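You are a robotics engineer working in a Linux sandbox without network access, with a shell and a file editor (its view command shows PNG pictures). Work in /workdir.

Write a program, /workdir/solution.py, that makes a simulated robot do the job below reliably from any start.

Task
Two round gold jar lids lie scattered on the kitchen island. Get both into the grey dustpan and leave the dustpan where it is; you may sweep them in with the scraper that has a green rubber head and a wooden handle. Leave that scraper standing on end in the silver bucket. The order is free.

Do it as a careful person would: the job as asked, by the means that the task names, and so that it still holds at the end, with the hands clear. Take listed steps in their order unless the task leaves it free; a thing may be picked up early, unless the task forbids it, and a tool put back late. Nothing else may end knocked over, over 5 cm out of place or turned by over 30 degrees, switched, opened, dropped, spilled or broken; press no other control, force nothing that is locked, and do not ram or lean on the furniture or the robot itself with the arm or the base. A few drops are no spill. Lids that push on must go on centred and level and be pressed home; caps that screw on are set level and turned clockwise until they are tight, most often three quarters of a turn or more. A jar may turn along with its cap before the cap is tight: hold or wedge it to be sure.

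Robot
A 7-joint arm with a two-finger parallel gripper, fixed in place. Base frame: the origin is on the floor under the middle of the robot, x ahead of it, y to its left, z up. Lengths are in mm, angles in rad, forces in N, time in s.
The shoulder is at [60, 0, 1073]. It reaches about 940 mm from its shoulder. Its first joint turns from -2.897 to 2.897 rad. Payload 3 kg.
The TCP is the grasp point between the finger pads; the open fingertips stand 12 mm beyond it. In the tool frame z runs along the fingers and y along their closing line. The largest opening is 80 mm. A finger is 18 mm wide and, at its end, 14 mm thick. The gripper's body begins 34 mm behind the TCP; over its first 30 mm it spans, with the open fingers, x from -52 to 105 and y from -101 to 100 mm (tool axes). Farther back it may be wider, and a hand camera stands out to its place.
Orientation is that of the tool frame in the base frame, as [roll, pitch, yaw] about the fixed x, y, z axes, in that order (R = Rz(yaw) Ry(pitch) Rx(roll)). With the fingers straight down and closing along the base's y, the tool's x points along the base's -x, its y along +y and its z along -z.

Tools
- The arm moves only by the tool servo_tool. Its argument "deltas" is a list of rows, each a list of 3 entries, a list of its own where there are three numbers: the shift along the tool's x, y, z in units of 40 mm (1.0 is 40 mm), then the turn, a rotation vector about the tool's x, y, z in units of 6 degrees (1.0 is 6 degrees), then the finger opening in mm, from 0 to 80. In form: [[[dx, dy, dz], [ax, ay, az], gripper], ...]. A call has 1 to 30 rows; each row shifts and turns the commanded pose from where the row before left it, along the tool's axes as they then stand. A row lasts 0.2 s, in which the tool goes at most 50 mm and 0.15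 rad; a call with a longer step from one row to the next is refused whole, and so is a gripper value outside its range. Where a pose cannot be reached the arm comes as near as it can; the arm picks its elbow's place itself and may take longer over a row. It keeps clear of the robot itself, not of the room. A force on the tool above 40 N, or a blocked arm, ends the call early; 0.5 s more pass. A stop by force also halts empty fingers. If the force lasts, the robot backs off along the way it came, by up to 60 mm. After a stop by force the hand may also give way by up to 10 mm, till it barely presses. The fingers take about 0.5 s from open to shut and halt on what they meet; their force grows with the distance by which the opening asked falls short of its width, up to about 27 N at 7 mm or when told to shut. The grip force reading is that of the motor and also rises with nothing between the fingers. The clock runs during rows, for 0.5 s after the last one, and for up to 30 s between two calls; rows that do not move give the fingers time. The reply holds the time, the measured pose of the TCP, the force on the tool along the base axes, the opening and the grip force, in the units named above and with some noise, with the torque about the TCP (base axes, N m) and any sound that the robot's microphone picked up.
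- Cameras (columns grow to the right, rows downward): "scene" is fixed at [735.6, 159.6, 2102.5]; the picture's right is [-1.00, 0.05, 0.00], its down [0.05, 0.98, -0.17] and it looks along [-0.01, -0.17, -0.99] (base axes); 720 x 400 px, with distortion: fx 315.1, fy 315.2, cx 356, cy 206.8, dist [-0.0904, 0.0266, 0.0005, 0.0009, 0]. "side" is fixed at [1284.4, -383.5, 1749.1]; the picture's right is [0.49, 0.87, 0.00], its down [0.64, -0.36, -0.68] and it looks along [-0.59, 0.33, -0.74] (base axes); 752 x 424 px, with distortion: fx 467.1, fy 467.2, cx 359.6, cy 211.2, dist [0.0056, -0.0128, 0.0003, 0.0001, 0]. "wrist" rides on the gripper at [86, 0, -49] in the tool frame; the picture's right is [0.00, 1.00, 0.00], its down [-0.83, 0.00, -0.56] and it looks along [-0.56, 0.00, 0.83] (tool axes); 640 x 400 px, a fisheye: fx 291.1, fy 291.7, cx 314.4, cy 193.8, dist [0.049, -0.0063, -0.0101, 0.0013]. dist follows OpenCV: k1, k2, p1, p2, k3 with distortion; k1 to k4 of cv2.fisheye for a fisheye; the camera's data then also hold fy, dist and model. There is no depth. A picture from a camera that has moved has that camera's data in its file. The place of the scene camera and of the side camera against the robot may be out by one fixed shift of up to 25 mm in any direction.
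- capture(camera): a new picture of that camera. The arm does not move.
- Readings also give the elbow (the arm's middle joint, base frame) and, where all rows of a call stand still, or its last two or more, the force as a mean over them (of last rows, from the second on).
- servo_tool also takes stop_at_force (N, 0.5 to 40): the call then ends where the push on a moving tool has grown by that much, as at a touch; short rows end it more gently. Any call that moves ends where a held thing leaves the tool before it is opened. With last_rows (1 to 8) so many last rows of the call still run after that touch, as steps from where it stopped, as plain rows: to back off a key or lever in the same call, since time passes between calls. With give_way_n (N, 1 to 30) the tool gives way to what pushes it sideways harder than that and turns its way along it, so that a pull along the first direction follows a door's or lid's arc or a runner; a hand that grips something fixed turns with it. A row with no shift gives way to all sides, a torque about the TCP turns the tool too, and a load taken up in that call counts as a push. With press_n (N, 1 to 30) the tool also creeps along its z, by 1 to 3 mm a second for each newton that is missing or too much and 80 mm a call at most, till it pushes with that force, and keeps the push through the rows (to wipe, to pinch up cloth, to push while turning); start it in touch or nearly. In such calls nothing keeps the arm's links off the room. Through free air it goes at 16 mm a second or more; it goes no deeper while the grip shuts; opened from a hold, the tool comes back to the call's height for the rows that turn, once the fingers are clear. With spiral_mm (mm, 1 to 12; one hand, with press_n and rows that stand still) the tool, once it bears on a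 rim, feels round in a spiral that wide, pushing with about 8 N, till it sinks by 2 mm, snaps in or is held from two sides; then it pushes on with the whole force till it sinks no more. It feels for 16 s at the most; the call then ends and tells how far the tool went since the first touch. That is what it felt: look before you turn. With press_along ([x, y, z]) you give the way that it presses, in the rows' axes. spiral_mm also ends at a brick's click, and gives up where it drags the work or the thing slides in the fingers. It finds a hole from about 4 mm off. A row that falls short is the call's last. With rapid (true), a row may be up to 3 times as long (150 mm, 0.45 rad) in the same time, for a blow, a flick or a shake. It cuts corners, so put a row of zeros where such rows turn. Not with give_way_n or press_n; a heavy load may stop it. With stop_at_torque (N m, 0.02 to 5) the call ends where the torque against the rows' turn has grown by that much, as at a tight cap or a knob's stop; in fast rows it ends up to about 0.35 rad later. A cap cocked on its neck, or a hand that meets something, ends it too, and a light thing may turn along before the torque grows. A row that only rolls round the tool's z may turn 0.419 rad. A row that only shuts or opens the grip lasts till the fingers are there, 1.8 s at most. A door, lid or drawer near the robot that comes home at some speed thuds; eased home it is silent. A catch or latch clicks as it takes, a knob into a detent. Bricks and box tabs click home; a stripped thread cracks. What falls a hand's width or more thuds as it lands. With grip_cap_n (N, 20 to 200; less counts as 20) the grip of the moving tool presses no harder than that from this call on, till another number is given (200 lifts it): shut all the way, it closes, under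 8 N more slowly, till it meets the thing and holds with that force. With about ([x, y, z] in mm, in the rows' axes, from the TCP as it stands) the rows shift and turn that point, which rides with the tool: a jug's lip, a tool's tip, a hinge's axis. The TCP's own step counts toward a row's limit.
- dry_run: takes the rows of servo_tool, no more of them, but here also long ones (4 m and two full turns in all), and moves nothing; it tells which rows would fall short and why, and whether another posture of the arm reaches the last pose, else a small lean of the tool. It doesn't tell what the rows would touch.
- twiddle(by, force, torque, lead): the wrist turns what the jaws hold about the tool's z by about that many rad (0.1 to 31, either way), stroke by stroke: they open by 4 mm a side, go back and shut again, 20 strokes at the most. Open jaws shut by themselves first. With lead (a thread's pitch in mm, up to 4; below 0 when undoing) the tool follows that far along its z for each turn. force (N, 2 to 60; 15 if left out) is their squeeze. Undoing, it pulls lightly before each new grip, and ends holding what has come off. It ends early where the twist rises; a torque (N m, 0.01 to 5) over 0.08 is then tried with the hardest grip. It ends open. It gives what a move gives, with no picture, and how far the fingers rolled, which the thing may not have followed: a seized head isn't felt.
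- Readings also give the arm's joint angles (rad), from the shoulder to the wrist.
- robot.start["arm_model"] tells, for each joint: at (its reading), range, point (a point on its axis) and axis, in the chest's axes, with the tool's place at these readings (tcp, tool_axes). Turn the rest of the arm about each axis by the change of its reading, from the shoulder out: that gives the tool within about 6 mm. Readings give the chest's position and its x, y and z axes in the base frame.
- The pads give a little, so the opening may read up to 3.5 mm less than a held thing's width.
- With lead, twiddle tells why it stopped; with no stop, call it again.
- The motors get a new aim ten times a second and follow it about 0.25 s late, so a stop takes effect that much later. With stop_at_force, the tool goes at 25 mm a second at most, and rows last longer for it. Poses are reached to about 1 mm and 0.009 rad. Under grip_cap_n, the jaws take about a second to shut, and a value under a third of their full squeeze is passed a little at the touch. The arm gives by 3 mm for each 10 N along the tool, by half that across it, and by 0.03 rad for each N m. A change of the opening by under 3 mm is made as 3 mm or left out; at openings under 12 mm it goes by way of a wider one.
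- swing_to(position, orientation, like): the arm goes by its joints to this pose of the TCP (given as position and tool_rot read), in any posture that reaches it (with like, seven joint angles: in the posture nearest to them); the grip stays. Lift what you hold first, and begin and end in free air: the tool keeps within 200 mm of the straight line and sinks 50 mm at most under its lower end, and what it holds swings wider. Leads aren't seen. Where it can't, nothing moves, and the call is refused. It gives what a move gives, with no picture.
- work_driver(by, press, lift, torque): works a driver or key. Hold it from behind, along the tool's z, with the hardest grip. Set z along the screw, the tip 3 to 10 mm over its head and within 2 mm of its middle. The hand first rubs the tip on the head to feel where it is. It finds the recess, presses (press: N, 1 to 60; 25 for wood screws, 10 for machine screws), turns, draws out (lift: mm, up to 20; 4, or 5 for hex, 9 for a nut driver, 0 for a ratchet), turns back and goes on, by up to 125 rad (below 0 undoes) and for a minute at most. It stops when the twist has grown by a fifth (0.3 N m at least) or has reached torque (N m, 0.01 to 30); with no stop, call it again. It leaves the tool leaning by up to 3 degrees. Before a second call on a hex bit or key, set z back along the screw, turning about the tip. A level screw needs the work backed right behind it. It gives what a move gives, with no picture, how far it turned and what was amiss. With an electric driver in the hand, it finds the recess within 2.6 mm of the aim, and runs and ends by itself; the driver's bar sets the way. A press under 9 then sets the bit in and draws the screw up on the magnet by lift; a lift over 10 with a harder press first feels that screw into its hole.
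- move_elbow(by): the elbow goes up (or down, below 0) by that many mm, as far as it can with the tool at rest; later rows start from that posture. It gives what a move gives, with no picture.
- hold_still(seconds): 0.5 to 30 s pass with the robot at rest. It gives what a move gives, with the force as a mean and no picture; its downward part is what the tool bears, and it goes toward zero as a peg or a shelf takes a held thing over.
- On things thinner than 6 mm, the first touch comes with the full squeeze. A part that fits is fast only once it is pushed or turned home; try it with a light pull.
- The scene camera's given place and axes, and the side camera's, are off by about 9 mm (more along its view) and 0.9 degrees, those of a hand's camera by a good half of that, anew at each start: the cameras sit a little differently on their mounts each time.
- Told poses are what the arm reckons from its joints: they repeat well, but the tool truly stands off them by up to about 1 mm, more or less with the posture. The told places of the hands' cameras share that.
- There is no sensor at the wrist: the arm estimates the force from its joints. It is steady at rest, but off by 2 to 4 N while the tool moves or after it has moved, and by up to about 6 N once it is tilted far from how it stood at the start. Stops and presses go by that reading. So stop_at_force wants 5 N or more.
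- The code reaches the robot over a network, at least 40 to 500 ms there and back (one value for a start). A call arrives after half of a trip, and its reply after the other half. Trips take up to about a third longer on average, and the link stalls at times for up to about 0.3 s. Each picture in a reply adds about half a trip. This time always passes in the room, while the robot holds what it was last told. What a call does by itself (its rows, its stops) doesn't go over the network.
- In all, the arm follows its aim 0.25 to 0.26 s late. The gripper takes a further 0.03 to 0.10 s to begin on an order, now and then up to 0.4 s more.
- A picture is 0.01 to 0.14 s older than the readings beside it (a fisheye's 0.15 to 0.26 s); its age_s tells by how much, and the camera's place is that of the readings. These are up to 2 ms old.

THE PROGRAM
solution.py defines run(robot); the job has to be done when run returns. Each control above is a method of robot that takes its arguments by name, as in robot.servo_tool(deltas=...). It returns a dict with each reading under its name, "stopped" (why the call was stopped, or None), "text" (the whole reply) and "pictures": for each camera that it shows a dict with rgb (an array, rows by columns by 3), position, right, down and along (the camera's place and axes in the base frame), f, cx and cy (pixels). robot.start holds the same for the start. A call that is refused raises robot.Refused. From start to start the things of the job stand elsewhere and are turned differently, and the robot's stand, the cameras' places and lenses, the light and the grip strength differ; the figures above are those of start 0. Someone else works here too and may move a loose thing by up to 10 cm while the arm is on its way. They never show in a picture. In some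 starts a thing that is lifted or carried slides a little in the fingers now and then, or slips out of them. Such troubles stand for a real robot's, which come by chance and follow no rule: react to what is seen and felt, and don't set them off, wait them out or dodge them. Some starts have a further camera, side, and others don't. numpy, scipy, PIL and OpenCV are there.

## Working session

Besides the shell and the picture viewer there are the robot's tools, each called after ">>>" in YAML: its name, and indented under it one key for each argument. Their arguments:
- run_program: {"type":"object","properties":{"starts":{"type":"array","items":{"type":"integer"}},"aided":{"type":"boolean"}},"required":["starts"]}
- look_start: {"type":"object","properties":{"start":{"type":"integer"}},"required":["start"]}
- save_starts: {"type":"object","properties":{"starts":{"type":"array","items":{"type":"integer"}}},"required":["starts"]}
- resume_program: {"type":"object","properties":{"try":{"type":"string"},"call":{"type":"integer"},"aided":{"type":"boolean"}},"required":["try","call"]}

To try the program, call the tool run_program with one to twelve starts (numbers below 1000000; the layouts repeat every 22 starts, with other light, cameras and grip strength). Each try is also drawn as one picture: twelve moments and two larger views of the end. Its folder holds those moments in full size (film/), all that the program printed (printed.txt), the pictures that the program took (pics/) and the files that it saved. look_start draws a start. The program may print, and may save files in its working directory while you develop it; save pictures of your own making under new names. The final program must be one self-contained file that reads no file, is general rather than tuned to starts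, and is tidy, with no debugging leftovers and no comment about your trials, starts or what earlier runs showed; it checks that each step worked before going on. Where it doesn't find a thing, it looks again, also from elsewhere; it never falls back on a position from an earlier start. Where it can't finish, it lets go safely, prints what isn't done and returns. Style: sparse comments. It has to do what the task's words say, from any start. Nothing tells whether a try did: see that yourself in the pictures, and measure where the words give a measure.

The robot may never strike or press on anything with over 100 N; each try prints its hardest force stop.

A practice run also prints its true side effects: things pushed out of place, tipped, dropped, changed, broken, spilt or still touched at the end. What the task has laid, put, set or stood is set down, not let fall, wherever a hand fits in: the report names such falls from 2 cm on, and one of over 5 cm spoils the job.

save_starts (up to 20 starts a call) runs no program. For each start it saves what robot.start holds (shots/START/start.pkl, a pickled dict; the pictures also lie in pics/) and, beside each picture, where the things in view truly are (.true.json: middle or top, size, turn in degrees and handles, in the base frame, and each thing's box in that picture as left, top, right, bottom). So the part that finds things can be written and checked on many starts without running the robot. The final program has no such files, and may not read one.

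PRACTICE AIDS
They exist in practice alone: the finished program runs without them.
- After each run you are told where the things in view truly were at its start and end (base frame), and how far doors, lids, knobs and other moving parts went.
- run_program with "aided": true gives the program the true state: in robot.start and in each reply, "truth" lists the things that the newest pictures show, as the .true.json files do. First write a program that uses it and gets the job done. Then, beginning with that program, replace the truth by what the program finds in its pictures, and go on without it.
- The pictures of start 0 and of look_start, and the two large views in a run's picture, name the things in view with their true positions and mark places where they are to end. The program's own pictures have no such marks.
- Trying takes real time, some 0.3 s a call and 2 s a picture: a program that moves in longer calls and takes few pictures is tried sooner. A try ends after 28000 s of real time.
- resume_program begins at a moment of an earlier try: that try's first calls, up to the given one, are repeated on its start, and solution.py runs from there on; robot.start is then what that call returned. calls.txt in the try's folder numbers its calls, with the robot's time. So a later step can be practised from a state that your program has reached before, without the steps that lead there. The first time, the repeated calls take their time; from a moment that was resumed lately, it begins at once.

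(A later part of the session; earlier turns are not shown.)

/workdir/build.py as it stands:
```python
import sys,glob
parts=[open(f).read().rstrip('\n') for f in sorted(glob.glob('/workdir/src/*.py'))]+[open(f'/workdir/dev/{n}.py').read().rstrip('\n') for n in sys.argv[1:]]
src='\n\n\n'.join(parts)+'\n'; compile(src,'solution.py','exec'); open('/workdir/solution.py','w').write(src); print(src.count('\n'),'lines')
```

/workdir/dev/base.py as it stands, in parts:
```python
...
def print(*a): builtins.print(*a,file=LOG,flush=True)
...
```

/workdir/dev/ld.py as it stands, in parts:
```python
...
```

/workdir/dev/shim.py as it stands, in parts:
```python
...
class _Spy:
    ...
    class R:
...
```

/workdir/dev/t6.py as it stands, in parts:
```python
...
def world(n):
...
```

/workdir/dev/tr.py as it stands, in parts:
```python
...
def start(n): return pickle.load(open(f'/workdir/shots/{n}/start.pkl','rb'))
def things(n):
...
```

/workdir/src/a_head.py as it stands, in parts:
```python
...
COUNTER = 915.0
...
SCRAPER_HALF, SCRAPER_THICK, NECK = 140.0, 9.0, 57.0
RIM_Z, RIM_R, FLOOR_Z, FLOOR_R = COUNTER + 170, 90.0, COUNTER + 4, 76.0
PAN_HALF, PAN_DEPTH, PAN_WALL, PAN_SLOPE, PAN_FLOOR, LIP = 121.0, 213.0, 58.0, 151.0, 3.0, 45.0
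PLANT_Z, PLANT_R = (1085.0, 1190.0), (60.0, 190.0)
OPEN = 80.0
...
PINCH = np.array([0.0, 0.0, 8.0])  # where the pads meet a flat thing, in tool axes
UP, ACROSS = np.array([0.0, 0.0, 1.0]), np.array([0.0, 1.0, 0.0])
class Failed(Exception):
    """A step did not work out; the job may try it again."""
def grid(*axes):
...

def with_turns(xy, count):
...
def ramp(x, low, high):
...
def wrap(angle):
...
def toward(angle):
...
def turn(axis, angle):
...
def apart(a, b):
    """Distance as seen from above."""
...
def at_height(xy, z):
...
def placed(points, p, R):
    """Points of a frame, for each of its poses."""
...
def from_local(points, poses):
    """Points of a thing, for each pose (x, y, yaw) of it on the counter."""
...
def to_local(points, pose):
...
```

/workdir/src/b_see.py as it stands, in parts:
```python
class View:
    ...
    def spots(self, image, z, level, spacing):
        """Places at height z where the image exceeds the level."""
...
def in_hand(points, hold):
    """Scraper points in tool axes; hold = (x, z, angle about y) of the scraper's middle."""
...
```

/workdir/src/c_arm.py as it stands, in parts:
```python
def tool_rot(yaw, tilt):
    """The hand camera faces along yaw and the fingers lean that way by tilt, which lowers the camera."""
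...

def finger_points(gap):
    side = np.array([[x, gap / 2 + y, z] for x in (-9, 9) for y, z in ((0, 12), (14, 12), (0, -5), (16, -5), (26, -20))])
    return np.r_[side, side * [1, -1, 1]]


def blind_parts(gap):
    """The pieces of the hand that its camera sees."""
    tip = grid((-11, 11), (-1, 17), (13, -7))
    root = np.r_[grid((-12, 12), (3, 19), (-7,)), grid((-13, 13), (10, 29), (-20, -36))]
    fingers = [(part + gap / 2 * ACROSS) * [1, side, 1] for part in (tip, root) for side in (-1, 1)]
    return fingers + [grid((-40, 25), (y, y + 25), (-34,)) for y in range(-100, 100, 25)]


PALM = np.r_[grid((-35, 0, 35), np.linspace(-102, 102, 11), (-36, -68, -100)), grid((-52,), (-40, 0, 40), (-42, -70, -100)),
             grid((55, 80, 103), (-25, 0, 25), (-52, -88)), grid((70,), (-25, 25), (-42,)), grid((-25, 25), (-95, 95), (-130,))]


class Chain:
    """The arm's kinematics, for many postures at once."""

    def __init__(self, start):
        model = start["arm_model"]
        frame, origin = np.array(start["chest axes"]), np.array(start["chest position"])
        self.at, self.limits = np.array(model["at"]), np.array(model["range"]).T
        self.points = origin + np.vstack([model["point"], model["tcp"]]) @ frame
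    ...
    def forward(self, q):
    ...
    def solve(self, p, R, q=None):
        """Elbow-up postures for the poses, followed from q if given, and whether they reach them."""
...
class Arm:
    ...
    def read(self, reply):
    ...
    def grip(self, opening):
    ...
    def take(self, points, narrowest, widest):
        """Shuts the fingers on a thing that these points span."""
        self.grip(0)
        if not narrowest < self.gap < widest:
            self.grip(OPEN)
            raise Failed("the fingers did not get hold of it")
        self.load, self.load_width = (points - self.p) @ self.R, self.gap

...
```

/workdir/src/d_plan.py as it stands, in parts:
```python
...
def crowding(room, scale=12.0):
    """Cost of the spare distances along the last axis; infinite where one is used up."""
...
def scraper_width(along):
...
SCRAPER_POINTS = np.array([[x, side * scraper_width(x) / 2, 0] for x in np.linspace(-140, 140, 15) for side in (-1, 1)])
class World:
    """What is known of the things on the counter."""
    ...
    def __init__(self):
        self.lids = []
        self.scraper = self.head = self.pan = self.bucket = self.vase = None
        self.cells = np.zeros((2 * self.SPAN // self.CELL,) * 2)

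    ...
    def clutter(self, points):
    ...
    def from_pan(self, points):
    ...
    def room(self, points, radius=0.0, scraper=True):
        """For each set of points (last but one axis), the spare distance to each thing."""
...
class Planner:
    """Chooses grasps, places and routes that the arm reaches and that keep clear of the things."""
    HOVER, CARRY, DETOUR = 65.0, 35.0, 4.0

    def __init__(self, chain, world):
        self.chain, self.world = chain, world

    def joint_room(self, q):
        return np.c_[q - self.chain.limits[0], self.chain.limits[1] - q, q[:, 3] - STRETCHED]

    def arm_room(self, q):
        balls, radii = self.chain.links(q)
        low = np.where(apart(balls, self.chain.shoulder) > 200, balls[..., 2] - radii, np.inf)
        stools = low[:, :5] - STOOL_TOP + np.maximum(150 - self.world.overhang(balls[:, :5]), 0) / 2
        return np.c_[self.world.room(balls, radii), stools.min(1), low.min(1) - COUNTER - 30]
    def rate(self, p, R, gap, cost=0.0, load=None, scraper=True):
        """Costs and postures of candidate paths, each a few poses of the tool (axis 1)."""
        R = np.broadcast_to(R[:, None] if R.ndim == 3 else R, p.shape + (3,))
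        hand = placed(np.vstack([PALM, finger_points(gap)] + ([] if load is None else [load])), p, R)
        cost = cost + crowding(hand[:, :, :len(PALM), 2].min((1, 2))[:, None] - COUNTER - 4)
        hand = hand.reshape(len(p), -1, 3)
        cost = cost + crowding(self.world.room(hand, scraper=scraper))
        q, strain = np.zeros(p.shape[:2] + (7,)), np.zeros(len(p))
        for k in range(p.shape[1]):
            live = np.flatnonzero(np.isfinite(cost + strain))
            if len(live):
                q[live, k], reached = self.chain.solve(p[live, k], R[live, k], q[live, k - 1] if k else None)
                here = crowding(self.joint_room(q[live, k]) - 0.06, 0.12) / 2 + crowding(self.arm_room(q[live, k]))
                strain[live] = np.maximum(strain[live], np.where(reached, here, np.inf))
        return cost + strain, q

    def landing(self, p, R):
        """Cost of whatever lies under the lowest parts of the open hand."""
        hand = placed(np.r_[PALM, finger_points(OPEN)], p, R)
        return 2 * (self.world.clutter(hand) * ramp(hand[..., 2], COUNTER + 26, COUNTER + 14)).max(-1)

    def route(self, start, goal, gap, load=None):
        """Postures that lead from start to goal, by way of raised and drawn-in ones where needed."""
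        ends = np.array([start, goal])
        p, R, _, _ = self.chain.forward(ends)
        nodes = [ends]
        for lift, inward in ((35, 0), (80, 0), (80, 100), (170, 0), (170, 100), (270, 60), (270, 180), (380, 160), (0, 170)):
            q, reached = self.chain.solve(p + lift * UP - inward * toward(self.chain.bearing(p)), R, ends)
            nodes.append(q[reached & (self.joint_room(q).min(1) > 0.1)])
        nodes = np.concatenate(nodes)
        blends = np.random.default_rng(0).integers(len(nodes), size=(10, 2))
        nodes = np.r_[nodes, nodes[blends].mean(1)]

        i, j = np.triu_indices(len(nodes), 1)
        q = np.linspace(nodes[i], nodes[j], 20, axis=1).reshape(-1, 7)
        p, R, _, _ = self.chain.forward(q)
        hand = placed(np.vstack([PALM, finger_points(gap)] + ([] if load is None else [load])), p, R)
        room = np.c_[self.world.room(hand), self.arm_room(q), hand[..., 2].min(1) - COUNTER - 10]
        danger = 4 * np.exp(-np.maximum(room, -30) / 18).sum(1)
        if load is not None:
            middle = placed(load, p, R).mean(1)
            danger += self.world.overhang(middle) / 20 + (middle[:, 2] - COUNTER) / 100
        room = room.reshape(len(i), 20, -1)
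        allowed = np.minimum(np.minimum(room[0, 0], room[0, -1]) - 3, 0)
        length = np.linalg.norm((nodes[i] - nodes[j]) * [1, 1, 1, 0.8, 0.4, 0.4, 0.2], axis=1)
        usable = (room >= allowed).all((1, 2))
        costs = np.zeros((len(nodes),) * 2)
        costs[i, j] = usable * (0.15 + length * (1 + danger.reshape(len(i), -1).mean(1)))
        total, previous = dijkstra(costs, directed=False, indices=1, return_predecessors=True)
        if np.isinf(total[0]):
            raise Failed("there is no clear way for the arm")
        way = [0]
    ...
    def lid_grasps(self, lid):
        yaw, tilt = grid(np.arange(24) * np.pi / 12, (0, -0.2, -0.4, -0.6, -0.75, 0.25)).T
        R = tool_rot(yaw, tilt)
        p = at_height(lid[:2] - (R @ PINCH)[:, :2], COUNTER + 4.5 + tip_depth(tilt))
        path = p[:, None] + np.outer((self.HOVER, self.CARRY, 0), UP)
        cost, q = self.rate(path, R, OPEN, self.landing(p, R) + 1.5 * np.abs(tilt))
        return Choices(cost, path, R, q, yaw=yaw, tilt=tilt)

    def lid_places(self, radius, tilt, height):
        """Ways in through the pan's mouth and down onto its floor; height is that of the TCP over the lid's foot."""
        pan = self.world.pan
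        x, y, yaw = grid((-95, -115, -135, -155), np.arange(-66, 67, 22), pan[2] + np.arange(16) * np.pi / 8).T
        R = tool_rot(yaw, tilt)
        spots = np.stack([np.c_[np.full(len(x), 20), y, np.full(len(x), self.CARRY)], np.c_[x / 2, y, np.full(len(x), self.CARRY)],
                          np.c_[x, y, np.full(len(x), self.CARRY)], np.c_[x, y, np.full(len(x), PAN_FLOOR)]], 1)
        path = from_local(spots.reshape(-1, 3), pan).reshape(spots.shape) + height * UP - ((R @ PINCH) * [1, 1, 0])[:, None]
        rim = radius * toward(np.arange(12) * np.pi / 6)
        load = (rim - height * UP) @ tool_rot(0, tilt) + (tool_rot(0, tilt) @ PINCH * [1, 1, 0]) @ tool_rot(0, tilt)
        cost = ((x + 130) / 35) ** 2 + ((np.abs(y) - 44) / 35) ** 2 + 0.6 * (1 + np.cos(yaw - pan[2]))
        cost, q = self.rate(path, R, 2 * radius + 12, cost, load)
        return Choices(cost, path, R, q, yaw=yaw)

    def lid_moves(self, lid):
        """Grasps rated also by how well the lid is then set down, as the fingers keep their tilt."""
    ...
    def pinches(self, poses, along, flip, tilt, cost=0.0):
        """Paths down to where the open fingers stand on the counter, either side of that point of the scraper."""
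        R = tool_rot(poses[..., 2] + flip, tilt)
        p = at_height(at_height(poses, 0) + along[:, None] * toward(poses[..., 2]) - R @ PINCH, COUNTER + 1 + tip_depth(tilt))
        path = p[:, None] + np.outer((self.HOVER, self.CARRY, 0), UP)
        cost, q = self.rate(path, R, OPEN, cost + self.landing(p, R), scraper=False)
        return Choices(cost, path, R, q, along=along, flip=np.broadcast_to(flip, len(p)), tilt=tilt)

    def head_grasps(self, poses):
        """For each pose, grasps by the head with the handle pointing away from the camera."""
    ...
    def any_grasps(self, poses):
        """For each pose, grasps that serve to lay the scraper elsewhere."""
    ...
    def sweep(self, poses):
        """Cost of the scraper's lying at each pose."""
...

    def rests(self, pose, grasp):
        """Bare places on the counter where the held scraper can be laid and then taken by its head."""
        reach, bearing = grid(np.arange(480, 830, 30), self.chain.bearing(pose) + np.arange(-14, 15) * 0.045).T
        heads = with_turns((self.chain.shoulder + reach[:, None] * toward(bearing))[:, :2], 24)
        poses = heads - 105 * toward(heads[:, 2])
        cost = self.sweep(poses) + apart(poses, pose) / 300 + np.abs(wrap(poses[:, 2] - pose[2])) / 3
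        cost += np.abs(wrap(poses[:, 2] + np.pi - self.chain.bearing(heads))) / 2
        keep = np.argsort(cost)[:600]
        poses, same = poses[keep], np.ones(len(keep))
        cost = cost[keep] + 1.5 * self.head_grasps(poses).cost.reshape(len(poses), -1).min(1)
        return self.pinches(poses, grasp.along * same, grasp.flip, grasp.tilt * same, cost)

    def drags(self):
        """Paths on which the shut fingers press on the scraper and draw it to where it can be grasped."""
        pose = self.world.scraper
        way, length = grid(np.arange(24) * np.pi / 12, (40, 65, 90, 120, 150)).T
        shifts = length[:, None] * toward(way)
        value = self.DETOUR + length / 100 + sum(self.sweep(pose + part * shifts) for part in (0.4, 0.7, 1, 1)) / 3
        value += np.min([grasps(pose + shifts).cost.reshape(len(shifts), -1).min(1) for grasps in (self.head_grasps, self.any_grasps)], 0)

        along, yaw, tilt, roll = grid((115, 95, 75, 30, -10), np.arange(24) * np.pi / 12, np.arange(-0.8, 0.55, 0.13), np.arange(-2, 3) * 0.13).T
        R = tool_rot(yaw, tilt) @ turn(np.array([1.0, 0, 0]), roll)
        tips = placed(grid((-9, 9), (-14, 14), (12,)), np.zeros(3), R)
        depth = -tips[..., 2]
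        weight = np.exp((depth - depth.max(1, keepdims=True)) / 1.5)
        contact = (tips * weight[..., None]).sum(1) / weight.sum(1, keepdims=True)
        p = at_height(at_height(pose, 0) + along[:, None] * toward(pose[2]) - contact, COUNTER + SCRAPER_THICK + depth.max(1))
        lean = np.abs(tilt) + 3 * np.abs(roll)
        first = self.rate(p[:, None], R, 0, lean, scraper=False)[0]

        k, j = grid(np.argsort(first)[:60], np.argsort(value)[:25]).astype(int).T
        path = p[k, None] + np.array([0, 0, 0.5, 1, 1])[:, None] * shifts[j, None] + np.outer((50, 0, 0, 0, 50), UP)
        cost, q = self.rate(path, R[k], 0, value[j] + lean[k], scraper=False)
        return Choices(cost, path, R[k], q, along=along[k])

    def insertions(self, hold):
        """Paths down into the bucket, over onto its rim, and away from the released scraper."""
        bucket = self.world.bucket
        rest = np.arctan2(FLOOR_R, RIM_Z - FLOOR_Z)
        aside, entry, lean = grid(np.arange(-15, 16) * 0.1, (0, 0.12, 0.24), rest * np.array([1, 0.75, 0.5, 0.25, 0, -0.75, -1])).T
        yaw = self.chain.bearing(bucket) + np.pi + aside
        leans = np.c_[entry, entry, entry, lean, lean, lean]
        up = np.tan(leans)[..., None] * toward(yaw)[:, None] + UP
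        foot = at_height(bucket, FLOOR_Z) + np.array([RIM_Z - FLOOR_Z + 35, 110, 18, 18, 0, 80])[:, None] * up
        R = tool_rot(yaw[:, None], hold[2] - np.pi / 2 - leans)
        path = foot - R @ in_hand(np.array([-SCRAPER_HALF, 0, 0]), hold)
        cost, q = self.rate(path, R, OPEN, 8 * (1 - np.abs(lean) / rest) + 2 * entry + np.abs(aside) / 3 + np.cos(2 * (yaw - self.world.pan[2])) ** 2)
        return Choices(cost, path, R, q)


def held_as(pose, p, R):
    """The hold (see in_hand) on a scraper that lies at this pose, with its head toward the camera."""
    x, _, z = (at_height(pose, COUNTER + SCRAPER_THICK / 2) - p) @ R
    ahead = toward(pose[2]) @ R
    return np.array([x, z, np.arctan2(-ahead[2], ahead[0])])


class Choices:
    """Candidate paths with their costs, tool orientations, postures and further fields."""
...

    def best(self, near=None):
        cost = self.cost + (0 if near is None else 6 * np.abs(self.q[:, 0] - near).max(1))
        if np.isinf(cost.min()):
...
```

```bash
cd /workdir && cat > dev/t11.py <<'EOF'
from t6 import *
# map of grasp cost for a lid moved by up to 100 mm
for n in map(int,sys.argv[1:]):
    w=world(n); P=Planner(Chain(start(n)),w); T=things(n); base=list(w.lids)
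    print('layout',n,'(rows: island x, cols: island y)')
    ys=np.arange(40,340,25)
    print('     ',' '.join('%4d'%y for y in ys))
    for x in np.arange(570,830,25):
        row=''
        for y in ys:
            xy=T['W']([x,y]); p=at_height(xy,COUNTER+5)
            d=[apart(xy,l) for l in base]; k=int(np.argmin(d))
            w.lids=[base[1-k]]
            if min(d)>105 or w.room(p[None],30).min()<-8 or w.from_pan(p)<30: row+='    .'; continue
            lid=np.r_[xy,base[k][2]]; w.lids=[lid,base[1-k]]
            row+=' %4.0f'%P.lid_grasps(lid).cost.min()
        print('%5d'%x,row[1:],flush=True)
EOF
cd dev && (python t11.py 0 8 7 > o1.txt & python t11.py 1 6 20 > o2.txt; wait); paste o1.txt o2.txt | expand -t 70; python - <<'EOF'
from t6 import *
for n in (0,1,6,7):
    T=things(n); o=T['W']([0,0]); R=np.c_[T['W']([1,0])-o,T['W']([0,1])-o]; Wi=lambda p:(R.T@(np.array(p)[:2]-o)).round()
    print(n,'lids',[Wi(l) for l in T['lids']],'pan',Wi(T['pan']),'shoulder',Wi([60,0]),'scr',Wi(T['scraper']))
EOF
```

```text
layout 0 (rows: island x, cols: island y)                             layout 1 (rows: island x, cols: island y)
        40   65   90  115  140  165  190  215  240  265  290  315             40   65   90  115  140  165  190  215  240  265  290  315
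  570    .    .    .    .    .    .    .    .    .    .    .    .       570    .    .    .    .    .    .    .    .    .    .    .    .
  595    .    .    1    2    2    1    1    .    .    .    .    .       595    .    .    1    2    2    1    1    .    .    .    .    .
  620    .    1    1    1    1    1    2    2    1    .    .    .       620    .    1    1    1    1    1    2    2    1    .    .    .
  645    1    1    1    1    1    2    2    1    1    2    2    .       645    1    1    1    1    1    2    2    1    1    1    1    .
  670    1    1    1    1    2    2    2    1    1    2    2    2       670    1    1    1    1    2    2    2    1    1    1    .    .
  695    1    1    1    2    2    2    .    2    1    2    2    3       695    1    1    1    2    2    2    .    2    1    1    .    .
  720    .    1    2    2    2    3    1    2    2    3    3    3       720    .    1    2    2    2    3    1    2    2    2    .    .
  745    .    .    2    2    3    2    2    2    2    5    6   10       745    .    .    2    2    3    2    2    2    2    2    .    .
  770    .    .    .    3    4    6    .    .    .    .    .    .       770    .    .    .    2    3    3    3    3    2    3    .    .
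  795    .    .    .    .    .  inf    .    .    .    .    .    .       795    .    .    .    .    .  inf  inf  inf   14    4   11    .
  820    .    .    .    .    .    .    .    .    .    .    .    .       820    .    .    .    .    .    .    .    .  inf    .    .    .
layout 8 (rows: island x, cols: island y)                             layout 6 (rows: island x, cols: island y)
        40   65   90  115  140  165  190  215  240  265  290  315             40   65   90  115  140  165  190  215  240  265  290  315
  570    .    .    .    .    .    .    .    .    .    .    .    .       570    .    .    .    .    .    .    .    .    .    .    .    .
  595    .    .    1    2    2    1    2    .    .    .    .    .       595    .    .    1    2    2    1    1    .    .    .    .    .
  620    .    1    1    1    1    1    2    2    1    .    .    .       620    .    1    1    1    1    1    1    2    1    .    .    .
  645    1    1    1    1    1    2    2    1    1    2    .    .       645    1    1    1    1    1    2    2    1    1    1    1    .
  670    1    1    1    1    2    2    2    1    1    2    .    .       670    1    1    1    1    2    2    2    1    1    1    1    1
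  695    1    1    1    2    2    2    .    2    1    2    .    .       695    1    1    1    2    2    2    .    2    1    1    1    2
  720    .    1    2    2    2    3    1    2    2    3    .    .       720    .    1    2    2    2    3    1    1    1    1    1    2
  745    .    .    2    2    3    2    2    2    3    9    .    .       745    .    .    2    2    3    2    2    2    2    1    2    2
  770    .    .    .    2    3    3    3    3    6   17    .    .       770    .    .    .    2    3    3    3    3    2    2    3    5
  795    .    .    .    .    .  inf  inf  inf  inf  inf    .    .       795    .    .    .    .    .  inf  inf  inf   12    3    4    .
  820    .    .    .    .    .    .    .    .  inf    .    .    .       820    .    .    .    .    .    .    .    .  inf    .    .    .
layout 7 (rows: island x, cols: island y)                             layout 20 (rows: island x, cols: island y)
        40   65   90  115  140  165  190  215  240  265  290  315             40   65   90  115  140  165  190  215  240  265  290  315
  570    .    .    .    1    1    1    .    .    .    .    .    .       570    .    .    .    .    .    .    .    .    .    .    .    .
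  595    .    .    1    1    1    1    1    .    .    .    .    .       595    .    .    1    2    2    1    2    .    .    .    .    .
  620    .    1    1    1    1    1    1    1    1    .    .    .       620    .    1    1    1    1    1    2    2    1    .    .    .
  645    1    1    1    1    1    1    2    1    1    1    1    .       645    1    1    1    1    1    2    2    1    1    1    1    .
  670    1    1    1    1    2    2    2    1    1    1    1    2       670    1    1    1    1    2    2    2    1    1    1    2    .
  695    1    1    1    2    2    2    .    2    1    1    2    2       695    1    1    1    2    2    2    .    2    1    1    2    .
  720    .    1    2    2    2    3    1    1    1    1    2    2       720    .    1    2    2    2    3    1    1    1    1    2    .
  745    .    .    2    2    3    2    2    2    2    2    2    2       745    .    .    2    2    3    2    2    2    2    2    3    .
  770    .    .    .    2    3    3    3    3    2    2    4    5       770    .    .    .    2    3    3    3    3    2    3    6    .
  795    .    .    .    .    .  inf  inf  inf   12    3    7    .       795    .    .    .    .    .  inf  inf  inf   12    4   10    .
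  820    .    .    .    .    .    .    .    .  inf    .    .    .       820    .    .    .    .    .    .    .    .  inf    .    .    .
0 lids [array([670., 140.]), array([720., 230.])] pan [553. 250.] shoulder [ 700. -540.] scr [801. 340.]
1 lids [array([670., 140.]), array([720., 230.])] pan [553. 250.] shoulder [60.  0.] scr [815. 333.]
6 lids [array([670., 140.]), array([719., 231.])] pan [553. 250.] shoulder [ 42. -42.] scr [913. 355.]
7 lids [array([670., 140.]), array([720., 230.])] pan [473. 367.] shoulder [60. 50.] scr [914. 376.]
```

```bash
cd /workdir && cp -r src dev/src_bak1 && python - <<'EOF'
import re
def sub(f,a,b,cnt=1):
    s=open(f).read(); assert s.count(a)>=1,(f,a); 
    if cnt==1: assert s.count(a)==1,(f,a,s.count(a))
    open(f,'w').write(s.replace(a,b))
def between(f,a,b,new):
    s=open(f).read(); i=s.index(a); j=s.index(b,i) if b else len(s); open(f,'w').write(s[:i]+new+s[j:])
c='src/c_arm.py'
between(c,'def finger_points','def blind_parts','')
sub(c,'''(-130,))]
''','''(-130,))]
FINGER = np.array([[x, y, z] for x in (-9, 9) for y, z in ((0, 12), (14, 12), (0, -5), (16, -5), (26, -20))])


def hand_points(gap, load=None):
    """Points on the palm, the load and the fingers, for each opening."""
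    fixed = PALM if load is None else np.r_[PALM, load]
    finger = FINGER + np.multiply.outer(gap, ACROSS / 2)[..., None, :]
    return np.concatenate([np.broadcast_to(fixed, finger.shape[:-2] + fixed.shape), finger, finger * [1, -1, 1]], -2)
''')
sub(c,'''        self.grip(0)
        if not narrowest < self.gap < widest:
            self.grip(OPEN)
''','''        before = self.opening
        self.grip(0)
        if not narrowest < self.gap < widest:
            self.grip(before)
''')
d='src/d_plan.py'
sub(d,'''        self.lids = []
''','''        self.lids, self.misses = [], []
''')
sub(d,'''        hand = placed(np.vstack([PALM, finger_points(gap)] + ([] if load is None else [load])), p, R)
        cost = cost''','''        hand = placed(hand_points(np.reshape(gap, (-1, 1)), load), p, R)
        cost = cost''')
sub(d,'''placed(np.vstack([PALM, finger_points(gap)] + ([] if load is None else [load])), p, R)''','placed(hand_points(gap, load), p, R)')
between(d,'    def landing','    def route','''    def landing(self, p, R, gap):
        """Cost of whatever lies under the lowest parts of the hand, and of places where a grasp has failed."""
        hand = placed(hand_points(gap), p, R)
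        low = ramp(hand[..., 2], COUNTER + 26, COUNTER + 14)
        missed = sum((np.exp(-(apart(hand, miss) / 14) ** 2) * low).max(-1) for miss in self.world.misses)
        return 4 * (self.world.clutter(hand) * low).max(-1) + 3 * missed

''')
sub(d,'self.landing(p, R) + 1.5','self.landing(p, R, OPEN) / 2 + 1.5')
sub(d,'return Choices(cost, path, R, q, yaw=yaw, tilt=tilt)','return Choices(cost, path, R, q, tilt=tilt, gap=np.full(len(p), OPEN))')
sub(d,'return Choices(cost, path, R, q, yaw=yaw)','return Choices(cost, path, R, q)')
sub(d,'''        cost, q = self.rate(path, R, OPEN, cost + self.landing(p, R), scraper=False)
        return Choices(cost, path, R, q, along=along, flip=np.broadcast_to(flip, len(p)), tilt=tilt)''','''        gap = scraper_width(along) + 20
        cost, q = self.rate(path, R, gap, cost + self.landing(p, R, gap), scraper=False)
        return Choices(cost, path, R, q, along=along, flip=np.broadcast_to(flip, len(p)), tilt=tilt, gap=gap)''')
between(d,'    def rests','        along, yaw, tilt, roll','''    def rest_spots(self, pose):
        """Bare places on the counter where the scraper could be taken by its head, and their costs."""
        reach, bearing = grid(np.arange(480, 830, 30), self.chain.bearing(pose) + np.arange(-14, 15) * 0.045).T
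        heads = with_turns((self.chain.shoulder + reach[:, None] * toward(bearing))[:, :2], 24)
        poses = heads - 105 * toward(heads[:, 2])
        cost = self.sweep(poses) + apart(poses, pose) / 300 + np.abs(wrap(poses[:, 2] - pose[2])) / 3
        keep = np.argsort(cost + np.abs(wrap(poses[:, 2] + np.pi - self.chain.bearing(heads))))[:500]
        cost = cost[keep] + 1.5 * self.head_grasps(poses[keep]).cost.reshape(len(keep), -1).min(1)
        best = np.argsort(cost)[:150]
        return poses[keep[best]], cost[best]

    def rests(self, spots, grasp):
        poses, cost = spots
        same = np.ones(len(poses))
        rests = self.pinches(poses, grasp.along * same, grasp.flip, grasp.tilt * same, cost)
        rests.cost += 0.3 * np.abs(rests.q[:, 0, 6] - grasp.q[0, 6])
        return rests

    def relays(self, pose, spots):
        """Grasps rated also by how well the scraper is then laid at one of the spots."""
        grasps = self.any_grasps(pose[None])
        for rank, k in enumerate(np.argsort(grasps.cost)):
            grasps.cost[k] += self.rests(spots, grasps.at(k)).cost.min() if rank < 16 and grasps.cost[k] < np.inf else np.inf
        return grasps

    def drags(self):
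        """Paths on which the shut fingers press on the scraper and draw it to where it can be grasped, or nearer to that."""
        pose = self.world.scraper
        way, length = grid(np.arange(48) * np.pi / 24, (30, 45, 60, 80, 100, 125, 150)).T
        shifts = length[:, None] * toward(way)
        value = self.DETOUR + length / 100 + sum(self.sweep(pose + part * shifts) for part in (0.4, 0.7, 1, 1)) / 3
        remote = np.maximum(apart(pose + shifts, self.chain.shoulder) - 750, 0) / 15
        keep = np.argsort(value + remote)[:130]
        shifts, ends = shifts[keep], pose + shifts[keep]
        head, other = (grasps(ends).cost.reshape(len(ends), -1).min(1) for grasps in (self.head_grasps, self.any_grasps))
        value = value[keep] + np.min([head, other + 3, 25 + remote[keep]], 0)

''')
sub(d,'np.argsort(value)[:25]','np.argsort(value)[:40]')
between(d,'    def insertions','def held_as','''    def insertions(self, hold):
        """Paths from a view of the bucket down into it, over onto its rim, and away from the released scraper."""
        bucket, depth = self.world.bucket, RIM_Z - FLOOR_Z
        aside, entry, lean = grid(np.arange(-15, 16) * 0.1, (0, 0.12, 0.24), (0.16, 0.22, 0.28, 0.34, -0.22, -0.34)).T
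        yaw = self.chain.bearing(bucket) + np.pi + aside
        leans = np.c_[entry, entry, entry, entry, lean, lean, lean]
        offset = np.sign(lean) * LEAN_R - depth * np.tan(lean)
        height = np.array([depth + 60, depth + 40, 110, 18, 18, 0, 80])
        sideways = np.outer(offset, (0, 0, 0, 0, 1, 1, 1)) + height * np.tan(leans)
        foot = at_height(bucket, FLOOR_Z) + sideways[..., None] * toward(yaw)[:, None] + np.outer(height, UP)
        foot[:, 0] += (170 - sideways[:, :1]) * toward(yaw)
        R = tool_rot(yaw[:, None], hold[2] - np.pi / 2 - leans)
        path = foot - R @ in_hand(np.array([-SCRAPER_HALF, 0, 0]), hold)
        cost = 12 * np.abs(np.abs(lean) - 0.28) + 2 * entry + np.abs(aside) / 3 + np.cos(2 * (yaw - self.world.pan[2])) ** 2
        cost, q = self.rate(path, R, OPEN, cost)
        return Choices(cost, path, R, q)


''')
between(d,'    def best(self',None,'''    def at(self, k):
        return SimpleNamespace(**{name: values[k] for name, values in self.fields.items()})

    def ranked(self, near=None):
        """The best paths that start from clearly different postures; those that start near this one are favoured."""
        starts = self.q[:, 0]
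        cost = self.cost + (0 if near is None else 6 * np.abs(starts - near).max(1))
        while np.isfinite(cost.min()):
            k = cost.argmin()
            yield self.at(k)
            cost[np.abs(starts - starts[k]).max(1) < 0.3] = np.inf
''')
sub(d,'''((35, 0), (80, 0), (80, 100), (170, 0), (170, 100), (270, 60), (270, 180), (380, 160), (0, 170))''','''((35, 0), (80, 0), (80, 100), (170, 0), (170, 100), (270, 60), (270, 180), (380, 160), (0, 170), (40, 260))''')
sub('src/a_head.py','''RIM_Z, RIM_R, FLOOR_Z, FLOOR_R = COUNTER + 170, 90.0, COUNTER + 4, 76.0
''','''RIM_Z, RIM_R, FLOOR_Z, FLOOR_R = COUNTER + 170, 90.0, COUNTER + 4, 76.0
LEAN_R = 74.0  # from the bucket's axis to the middle of a handle that leans on the rim
''')
EOF
cat > dev/t6.py <<'EOF'
from ld import *
def world(n):
    T=things(n); w=World(); w.lids=[np.r_[T['lids'][0],30.5],np.r_[T['lids'][1],27]]; w.scraper=T['scraper']; w.pan=T['pan']; w.bucket=T['bucket']; w.vase=T['vase']
    pts=at_height(grid(*[np.arange(-w.SPAN,w.SPAN,w.CELL)]*2),COUNTER)
    c=(apart(pts,T['W']([880,480]))<58)
    for t in np.linspace(-1,1,15): c|=apart(pts,T['W'](np.array([620,420])+71*t*np.array([0.8,-0.6])))<13
    w.cells=ndimage.gaussian_filter(c.reshape(w.cells.shape)*1.0,1.5)
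    return w
D=lambda a:np.degrees(a).round().astype(int)
def best(c,P=None,q=None,gap=80,load=None):
    for k,m in enumerate(c.ranked()):
        if P is None: return m
        try:
            way=P.route(q,m.q[0],gap,load); m.k=k; m.way=way; return m
        except Failed:
            if k>5: break
    raise Failed('none')
def simulate(w,P,lids=True):
    out=''; ok=False
    try:
        for k in range(2):
            if not lids: w.lids=[]; break
            g=best(P.lid_moves(w.lids[0])); lid=w.lids.pop(0); pl=best(P.lid_places(lid[2],g.tilt,g.path[-1,2]-COUNTER))
            c=pl.path[-1]+pl.R[0]@PINCH; w.lids.append(np.r_[c[:2],lid[2]]); out+='L c%.1f t%d %s| '%(g.cost,D(g.tilt),to_local(c,w.pan)[:2].round())
        for it in range(5):
            G=P.head_grasps(w.scraper[None]); c=[G.cost.min(),np.inf,np.inf]
            if c[0]>5: spots=P.rest_spots(w.scraper); A=P.relays(w.scraper,spots); c[1]=A.cost.min()
            if min(c)>9: N=P.drags(); c[2]=N.cost.min()
            out+=' %s '%np.round(c,1)
            if np.argmin(c)==0: break
            if np.argmin(c)==1:
                r=best(A); pose=w.scraper; w.scraper=None; load=(from_local(SCRAPER_POINTS,pose)-r.path[2])@r.R[2]
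                pl=best(P.rests(spots,r),P,r.q[0],20,load); R=pl.R[0]; c_=pl.path[-1]+R@PINCH; yaw=np.arctan2(-R[0,1],R[1,1])-r.flip
                w.scraper=np.r_[(c_-r.along*toward(yaw))[:2],yaw]; out+='RELAY s%d f%d t%d to c%.1f k%d d%d turn%d |'%(r.along,D(r.flip),D(r.tilt),pl.cost,pl.k,apart(w.scraper,pose),D(wrap(yaw-pose[2])))
            else:
                N=best(N); sh=N.path[3]-N.path[1]; hand=placed(hand_points(0),N.path,N.R).reshape(-1,3)
                out+='DRAG s%d %s hand%s arm%s '%(N.along,(sh@turn(UP,w.scraper[2])).round()[:2],w.room(hand,scraper=False)[-3:-1].round(),P.arm_room(N.q).min(0)[[-5,-4,-2,-1]].round()); w.scraper=w.scraper+sh
        g=best(G); out+='H s%d t%d '%(g.along,D(g.tilt))
        hold=held_as(w.scraper,g.path[-1],g.R[0]); w.scraper=None
        I=best(P.insertions(hold),P,g.q[0],46,in_hand(SCRAPER_POINTS,hold)); up=I.R[5]@in_hand(np.array([1.,0,0]),hold*[0,0,1])
        out+='I c%.1f k%d n%d lean%d'%(I.cost,I.k,len(I.way),D(np.arccos(up[2]))); ok=True
    except Failed as e: out+=' FAILED '+str(e)
    return ok,out
if __name__=='__main__':
  for n in map(int,sys.argv[1:]):
    w=world(n); P=Planner(Chain(start(n)),w); t0=time.time()
    print(n,simulate(w,P,False)[1],'%.0fs'%(time.time()-t0),flush=True)
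EOF
cd dev; export OMP_NUM_THREADS=1; (python t6.py 0 1 2 3 4 5 6 7 8  > o1.txt 2>&1 & python t6.py 9 10 11 12 13 16 18 19 20 > o2.txt 2>&1; wait); cat o1.txt o2.txt
```

```text
0  [ inf  inf 13.9] DRAG s75 [ 13. -99.] hand[  2. 104.] arm[69. 99.  4. 37.]  [1.4 inf inf] H s100 t20 I c0.2 k0 n3 lean16 4s
1  [1.1 inf inf] H s100 t20 I c0.8 k0 n4 lean16 1s
2  [ inf 17.8  9.9] DRAG s95 [112.  56.] hand[36. 40.] arm[108.  36. 148.  57.]  [0.6 inf inf] H s100 t11 I c0.7 k0 n3 lean16 4s
3  [ inf 10.9  8.4] DRAG s30 [ 13. -99.] hand[22. 52.] arm[ 63.  14. 111.  67.]  [1.4 inf inf] H s100 t20 I c0.8 k0 n3 lean16 4s
4  [ inf 14.7 16.8]  FAILED none 5s
5  [ 9.5 13.   6.3] DRAG s115 [44. 41.] hand[85. 69.] arm[140.  26. 150.  71.]  [0.7 inf inf] H s100 t11 I c0.8 k0 n3 lean16 5s
6  [ inf  inf 20.5] DRAG s115 [102.  73.] hand[30. 37.] arm[94. 27. 68. 48.]  [3.7 inf inf] H s100 t11 I c1.4 k2 n3 lean16 5s
7  [ inf  inf 18.9] DRAG s115 [132.  70.] hand[32. 27.] arm[102.  22. 107.  48.]  [0.4 inf inf] H s100 t20 I c0.7 k0 n3 lean16 4s
8  [ inf  inf 37.2] DRAG s-10 [  4. -30.] hand[29. 66.] arm[ 71. 102.  26.  57.]  [ inf  inf 22.1] DRAG s-10 [-16. -42.] hand[35. 81.] arm[ 80. 101.  41.  65.]  [inf 8.2 inf] RELAY s35 f0 t0 to c3.0 k0 d22 turn-119 | [0.4 inf inf] H s100 t11 I c0.2 k0 n2 lean16 10s
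9  [1.7 inf inf] H s100 t11 I c0.8 k0 n3 lean16 1s
10  [1.5 inf inf] H s100 t20 I c0.8 k0 n5 lean16 1s
11  [0.6 inf inf] H s100 t20 I c0.7 k0 n4 lean16 1s
12  [3.3 inf inf] H s112 t11 I c0.8 k0 n3 lean16 1s
13  [ 1. inf inf] H s100 t20 I c0.8 k0 n4 lean16 1s
16  [ inf  inf 12.2] DRAG s75 [122.  87.] hand[36. 29.] arm[101.  21. 128.  57.]  [ 1. inf inf] H s100 t11 I c0.7 k0 n3 lean16 4s
18  [ inf  inf 11.7] DRAG s95 [124.  85.] hand[43. 32.] arm[113.  27. 142.  57.]  [0.7 inf inf] H s100 t11 I c0.7 k0 n3 lean16 4s
19  [4.6 inf inf] H s100 t20 I c0.8 k0 n3 lean16 1s
20  [ inf 11.2 13.9] RELAY s35 f180 t-23 to c3.0 k0 d149 turn-80 | [0.4 inf inf] H s100 t11 I c0.6 k0 n2 lean16 5s
```

```bash
cd /workdir/dev && cat > t12.py <<'EOF'
from t6 import *
w=world(4); P=Planner(Chain(start(4)),w); w.lids=[]
spots=P.rest_spots(w.scraper); A=P.relays(w.scraper,spots); r=best(A); pose=w.scraper; w.scraper=None; load=(from_local(SCRAPER_POINTS,pose)-r.path[2])@r.R[2]
print(r.along,r.flip,r.tilt,r.path[0],r.q[0])
for k,m in zip(range(4),P.rests(spots,r).ranked()):
    print(m.cost,m.path[0],m.q[0])
    q=np.linspace(r.q[0],m.q[0],8); p,R,_,_=P.chain.forward(q); hand=placed(hand_points(20,load),p,R)
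    if k==0: print(np.c_[p,w.room(hand),P.arm_room(q),hand[...,2].min(1)-COUNTER-10].round())
EOF
python t12.py
```

```text
5.0 3.141592653589793 -0.4 [810.9 334.8 995.2] [ 0.5  0.8 -0.   1.2 -0.3  0.8 -2.5]
5.6691518259036755 [682.5 235.  995.2] [0.3 0.6 0.  1.5 0.4 1.3 0.9]
[[811. 335. 995. 500.   9.  45. 131. 438.  76.   3. 180. 121. 122.  55.]
 [798. 312. 990. 500. -48.  64. 145. 438.  59.   5. 196. 126. 121.  26.]
 [783. 291. 986. 500. -37. 103. 161. 438.  47.  14. 212. 131. 120.  -2.]
 [765. 274. 983. 500. -27. 110. 153. 438.  39.  30. 227. 136. 119. -17.]
 [746. 260. 982. 500. -23.  88. 104. 438.  35.  46. 237. 141. 119. -18.]
 [725. 249. 984. 500.  14.  90.  81. 438.  37.  64. 236. 145. 119.  -4.]
 [704. 241. 988. 500. -18.  95.  73. 438.  42.  82. 225. 149. 120.  23.]
 [683. 235. 995. 500.  33. 113.  80. 438.  51. 101. 216. 153. 122.  55.]]
5.859789177080207 [645.1 249.7 995.2] [ 0.5  0.4 -0.   1.7 -0.4  1.2 -1.1]
6.447852260025995 [679.8 233.5 995.2] [ 0.4  0.7 -0.   1.2 -0.1  1.6 -0.4]
6.484567306813653 [699.2 269.4 995.2] [0.4 0.9 0.  0.9 0.1 1.7 0.4]
```

```bash
cd /workdir/dev && cat >> t12.py <<'EOF'
m=best(P.rests(spots,r)); ends=np.array([r.q[0],m.q[0]]); p,R,_,_=P.chain.forward(ends)
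for lift,inward in ((35, 0), (80, 0), (80, 100), (170, 0), (170, 100), (270, 60), (270, 180), (380, 160), (0, 170), (40, 260)):
    q, reached = P.chain.solve(p + lift * UP - inward * toward(P.chain.bearing(p)), R, ends)
    def rooms(a,b):
        qq=np.linspace(a,b,20); pp,RR,_,_=P.chain.forward(qq); hand=placed(hand_points(20,load),pp,RR); return np.c_[w.room(hand),P.arm_room(qq),hand[...,2].min(1)-COUNTER-10].min(0).round()[[1,2,3,5,6,7,8,9,10]]
    print(lift,inward,reached,P.joint_room(q).min(1).round(2),rooms(ends[0],q[0]),rooms(q[0],q[1]),rooms(q[1],ends[1]))
EOF
python t12.py | tail -10
```

```text
35 0 [ True  True] [0.6 0.9] [  6.  17. 131.  76. -17. 180. 121. 122.  55.] [-52.  17.  91.  51. -17. 203. 128. 154.  16.] [ 32.  95.  80.  51. 101. 216. 153. 122.  55.]
80 0 [ True  True] [0.5 0.8] [  5. -18. 131.  76. -20. 180. 121. 122.  55.] [-55. -18. 117.  82. -20. 208. 132. 199.  60.] [ 31.  85.  80.  51. 101. 216. 153. 122.  55.]
80 100 [ True  True] [1.1 1.1] [ -4.  -5. 130.  76.  -2. 180. 121. 122.  55.] [-13.  -3.  70. 140.  43. 239. 282. 199.  62.] [ 33. 103.  80.  51. 101. 216. 153. 122.  55.]
170 0 [ True  True] [0.1 0.6] [  1. -33. 131.  76. -30. 180. 110. 122.  55.] [ -3. -33. 191. 159. -28. 180. 110. 212. 148.] [ 22.  57.  80.  51. 101. 216. 153. 122.  55.]
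170 100 [ True  True] [1.  1.1] [ -1. -25. 131.  76.  -9. 180. 121. 122.  55.] [ 25. -12. 158. 200.  43. 317. 300. 288. 150.] [ 33.  90.  80.  51. 101. 216. 153. 122.  55.]
270 60 [ True  True] [0.3 0.6] [  6. -33. 131.  76. -17. 180. 121. 122.  55.] [104. -27. 262. 268.  11. 259. 164. 287. 246.] [ 32.  61.  80.  51. 101. 216. 153. 122.  55.]
270 180 [ True  True] [1.1 1.1] [  3. -28. 131.  76.  -9. 180. 121. 122.  55.] [146.  27. 228. 320.  84. 364. 327. 387. 248.] [ 33.  91.  80.  51. 101. 216. 153. 122.  55.]
380 160 [ True  True] [0.5 0.6] [  9. -33. 131.  76. -14. 180. 121. 122.  55.] [238.  18. 336. 402.  73. 330. 347. 459. 354.] [ 33.  69.  80.  51. 101. 216. 153. 122.  55.]
0 170 [ True  True] [1.  0.8] [ -1.  40.  88.  76.   3. 145. 121. 122.  55.] [ 39.  66. -13. 165.  81. 145. 259. 120. -12.] [ 33. 113.  49.  51. 101. 149. 153. 122.  55.]
40 260 [ True  True] [0.7 0.6] [ -3.  18.  86.  76.   3. 149. 121. 122.  55.] [109.  82. -10. 250. 138. 149. 254. 160.  28.] [ 33. 110.  39.  51. 101. 159. 153. 122.  55.]
```

```bash
cd /workdir && cat > dev/ed.py <<'EOF'
def sub(f,a,b,cnt=1):
    s=open(f).read(); assert s.count(a)>=1,(f,a)
    if cnt==1: assert s.count(a)==1,(f,a,s.count(a))
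    open(f,'w').write(s.replace(a,b))
def between(f,a,b,new):
    s=open(f).read(); i=s.index(a); j=s.index(b,i) if b else len(s); open(f,'w').write(s[:i]+new+s[j:])
A,B,C,D,E=['/workdir/src/'+n+'.py' for n in ('a_head','b_see','c_arm','d_plan','e_job')]
EOF
cd dev && python - <<'EOF'
from ed import *
between(D,'    def landing','    def route','''    def landing(self, hand):
        """Cost of whatever lies under the lowest parts of the hand, and of places where a grasp has failed."""
        low = ramp(hand[..., 2], COUNTER + 26, COUNTER + 14)
        missed = sum((np.exp(-(apart(hand, miss) / 14) ** 2) * low).max(-1) for miss in self.world.misses)
        return 4 * (self.world.clutter(hand) * low).max(-1) + 2 * missed

''')
sub(D,'cost = cost + crowding(self.world.room(hand, scraper=scraper))','cost = cost + crowding(self.world.room(hand, scraper=scraper)) + self.landing(hand)')
sub(D,'self.landing(p, R, OPEN) / 2 + 1.5','1.5')
sub(D,'cost + self.landing(p, R, gap)','cost')
between(D,'        for lift, inward in (','            nodes.append','''        bearing = self.chain.bearing(p)
        for lift, inward, aside in self.WAYPOINTS:
            q, reached = self.chain.solve(p + lift * UP - inward * toward(bearing) + aside * toward(bearing + np.pi / 2), R, ends)
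''')
sub(D,'''65.0, 35.0, 4.0
''','''65.0, 35.0, 4.0
    # up, toward the robot, sideways
    WAYPOINTS = ((35, 0, 0), (80, 0, 0), (80, 100, 0), (170, 0, 0), (170, 100, 0), (270, 60, 0), (270, 180, 0), (380, 160, 0),
                 (0, 170, 0), (40, 260, 0), (15, 130, 50), (15, 130, -50), (200, 220, 110), (200, 220, -110))
''')
sub(D,'allowed = np.minimum(np.minimum(room[0, 0], room[0, -1]) - 3, 0)','allowed = np.minimum(room[0, [0, -1]].min(0), 0) - 3')
sub(D,'return Choices(cost, path, R[k], q, along=along[k])','return Choices(cost, path, R[k], q, along=along[k], gap=np.zeros(len(k)))')
sub(D,'        return Choices(cost, path, R, q)\n\n    def lid_moves','        return Choices(cost, path, R, q)\n\n    def lid_moves')
EOF
export OMP_NUM_THREADS=1; (python t6.py 0 1 2 3 4 5 6 7 8  > o1.txt 2>&1 & python t6.py 9 10 11 12 13 16 18 19 20 > o2.txt 2>&1; wait); cat o1.txt o2.txt
```

```text
0  [ inf  inf 13.9] DRAG s75 [ 13. -99.] hand[  2. 104.] arm[69. 99.  4. 37.]  [1.4 inf inf] H s100 t20 I c0.2 k0 n2 lean16 4s
1  [1.1 inf inf] H s100 t20 I c0.8 k0 n4 lean16 1s
2  [ inf 17.8  9.9] DRAG s95 [112.  56.] hand[36. 40.] arm[108.  36. 148.  57.]  [0.6 inf inf] H s100 t11 I c0.7 k0 n3 lean16 5s
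3  [ inf 10.9  8.4] DRAG s30 [ 13. -99.] hand[22. 52.] arm[ 63.  14. 111.  67.]  [1.4 inf inf] H s100 t20 I c0.8 k0 n3 lean16 5s
4  [ inf 14.7 16.8] RELAY s5 f180 t-23 to c5.7 k0 d161 turn140 | [1.1 inf inf] H s100 t11 I c0.7 k0 n2 lean16 5s
5  [ 9.5 13.   6.5] DRAG s75 [39. 46.] hand[63. 49.] arm[125.  32. 143.  67.]  [0.6 inf inf] H s100 t11 I c0.8 k0 n3 lean16 6s
6  [ inf  inf 20.5] DRAG s115 [102.  73.] hand[30. 37.] arm[94. 27. 68. 48.]  [3.7 inf inf] H s100 t11 I c1.4 k2 n2 lean16 6s
7  [ inf  inf 18.9] DRAG s115 [132.  70.] hand[32. 27.] arm[102.  22. 107.  48.]  [0.4 inf inf] H s100 t20 I c0.7 k0 n4 lean16 5s
8  [ inf  inf 37.2] DRAG s-10 [  4. -30.] hand[29. 66.] arm[ 71. 102.  26.  57.]  [ inf  inf 22.1] DRAG s-10 [-16. -42.] hand[35. 81.] arm[ 80. 101.  41.  65.]  [inf 8.2 inf] RELAY s35 f0 t0 to c3.0 k0 d22 turn-119 | [0.4 inf inf] H s100 t11 I c0.2 k0 n2 lean16 10s
9  [1.7 inf inf] H s100 t11 I c0.8 k0 n3 lean16 1s
10  [1.5 inf inf] H s100 t20 I c0.8 k0 n4 lean16 1s
11  [0.6 inf inf] H s100 t20 I c0.7 k0 n4 lean16 1s
12  [3.3 inf inf] H s112 t11 I c0.8 k0 n3 lean16 1s
13  [ 1. inf inf] H s100 t20 I c0.8 k0 n3 lean16 1s
16  [ inf  inf 12.2] DRAG s75 [122.  87.] hand[36. 29.] arm[101.  21. 128.  57.]  [ 1. inf inf] H s100 t11 I c0.7 k0 n3 lean16 5s
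18  [ inf  inf 11.7] DRAG s75 [124.  85.] hand[28. 36.] arm[ 95.  26. 134.  57.]  [0.7 inf inf] H s100 t11 I c0.7 k0 n3 lean16 5s
19  [4.6 inf inf] H s100 t20 I c0.8 k0 n3 lean16 1s
20  [ inf 11.2 13.9] RELAY s35 f180 t-23 to c3.0 k0 d149 turn-80 | [0.4 inf inf] H s100 t11 I c0.6 k0 n3 lean16 6s
```

```bash
cd /workdir/dev && cat > t13.py <<'EOF'
from t6 import *
rng=np.random.default_rng(int(sys.argv[1]))
for it in range(int(sys.argv[2])):
    n=rng.integers(22); w=world(n); P=Planner(Chain(start(n)),w); w.lids=[]; s0=w.scraper
    while True:
        d=np.r_[rng.uniform(50,100)*toward(rng.uniform(0,7,()))[:2],rng.normal(0,0.1)]; o=from_local(SCRAPER_POINTS,s0+d)
        if w.room(o,scraper=False).min()>0 and w.from_pan(o).min()>5: break
    w.scraper=s0+d; t0=time.time(); ok,out=simulate(w,P,False)
    import re
    print(n,d.round(2).tolist(),'reach',[int(apart(s0+d+a*toward(s0[2]+d[2]),P.chain.shoulder)) for a in (110,-130)],re.sub(r' +',' ',re.sub(r'hand\[.*?\] arm\[.*?\]','',out)),flush=True)
EOF
export OMP_NUM_THREADS=1; (python t13.py 1 45 > o1.txt 2>&1 & python t13.py 2 45 > o2.txt 2>&1; wait); cat o1.txt o2.txt | grep -c . ; cat o1.txt o2.txt | grep "FAIL\|Error" | cut -c1-260; echo; cat o1.txt o2.txt | grep -v FAIL | awk '{print gsub(/DRAG|RELAY/,"")}' | sort | uniq -c
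```

```text
90
8 [15.16, -86.84, 0.0] reach [897, 877]  [inf inf inf] FAILED none
6 [90.3, 37.74, 0.04] reach [934, 1139]  [inf inf inf] FAILED none
8 [83.37, 3.35, -0.2] reach [927, 978]  [inf inf inf] FAILED none
0 [57.53, -43.84, 0.08] reach [842, 1075]  [inf inf inf] FAILED none
8 [57.32, -51.92, -0.05] reach [925, 929]  [inf inf inf] FAILED none
8 [25.31, -94.7, -0.21] reach [886, 915]  [inf inf inf] FAILED none

     27 0
     49 1
      8 2
```

```bash
cd /workdir/dev && cat > t14.py <<'EOF'
from t6 import *
cases=[(8,[15.16,-86.84,0]),(6,[90.3,37.74,0.04]),(8,[83.37,3.35,-0.2]),(0,[57.53,-43.84,0.08]),(8,[57.32,-51.92,-0.05]),(8,[25.31,-94.7,-0.21]),(8,[0,0,0])]
for n,d in cases:
    w=world(n); P=Planner(Chain(start(n)),w); w.lids=[]; w.scraper=pose=w.scraper+d
    if len(sys.argv)>1: print(n,d,simulate(w,P,False)[1],flush=True); continue
    along, yaw, tilt, roll = grid((130,115, 95, 75, 30, -10,-50,-90,-125), np.arange(24) * np.pi / 12, np.arange(-1.19, 0.55, 0.13), np.arange(-3, 4) * 0.13).T
    R = tool_rot(yaw, tilt) @ turn(np.array([1.0, 0, 0]), roll)
    tips = placed(grid((-9, 9), (-14, 14), (12,)), np.zeros(3), R); depth = -tips[..., 2]
    weight = np.exp((depth - depth.max(1, keepdims=True)) / 1.5); contact = (tips * weight[..., None]).sum(1) / weight.sum(1, keepdims=True)
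    p = at_height(at_height(pose, 0) + along[:, None] * toward(pose[2]) - contact, COUNTER + SCRAPER_THICK + depth.max(1))
    first,q = P.rate(p[:, None], R, 0, np.abs(tilt) + 3 * np.abs(roll), scraper=False)
    print(n,d,np.isfinite(first).sum())
    for a in np.unique(along):
        k=np.flatnonzero(along==a); k=k[first[k].argmin()]
        if np.isfinite(first[k]): print('   ',a,first[k].round(1),D(wrap(yaw[k]-P.chain.bearing(p[k]))),D(tilt[k]),D(roll[k]),P.arm_room(q[k]).round()[0,[1,2,4,5]],P.joint_room(q[k]).min().round(2))
EOF
python t14.py
```

```text
8 [15.16, -86.84, 0] 193
    -125.0 1.7 178 -38 0 [86. 88. 81. 17.] 0.58
    -90.0 1.7 -180 -38 0 [86. 60. 96. 19.] 0.49
    -50.0 3.1 153 -38 7 [83. 38. 95. 10.] 0.55
    -10.0 10.5 140 -46 7 [ 73.  18. 111.   3.] 0.5
6 [90.3, 37.74, 0.04] 0
8 [83.37, 3.35, -0.2] 0
0 [57.53, -43.84, 0.08] 0
8 [57.32, -51.92, -0.05] 0
8 [25.31, -94.7, -0.21] 0
8 [0, 0, 0] 738
    -125.0 1.5 172 -38 0 [ 86. 155.  58.  27.] 0.66
    -90.0 1.1 175 -31 0 [ 87. 129.  95.  21.] 0.57
    -50.0 1.0 177 -31 0 [ 87.  97. 102.  27.] 0.59
    -10.0 1.0 165 -31 0 [ 86.  71. 101.  26.] 0.58
    30.0 1.6 153 -31 0 [ 83.  49. 110.  17.] 0.51
    75.0 7.2 125 -46 7 [64. 49. 96.  5.] 0.47
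```

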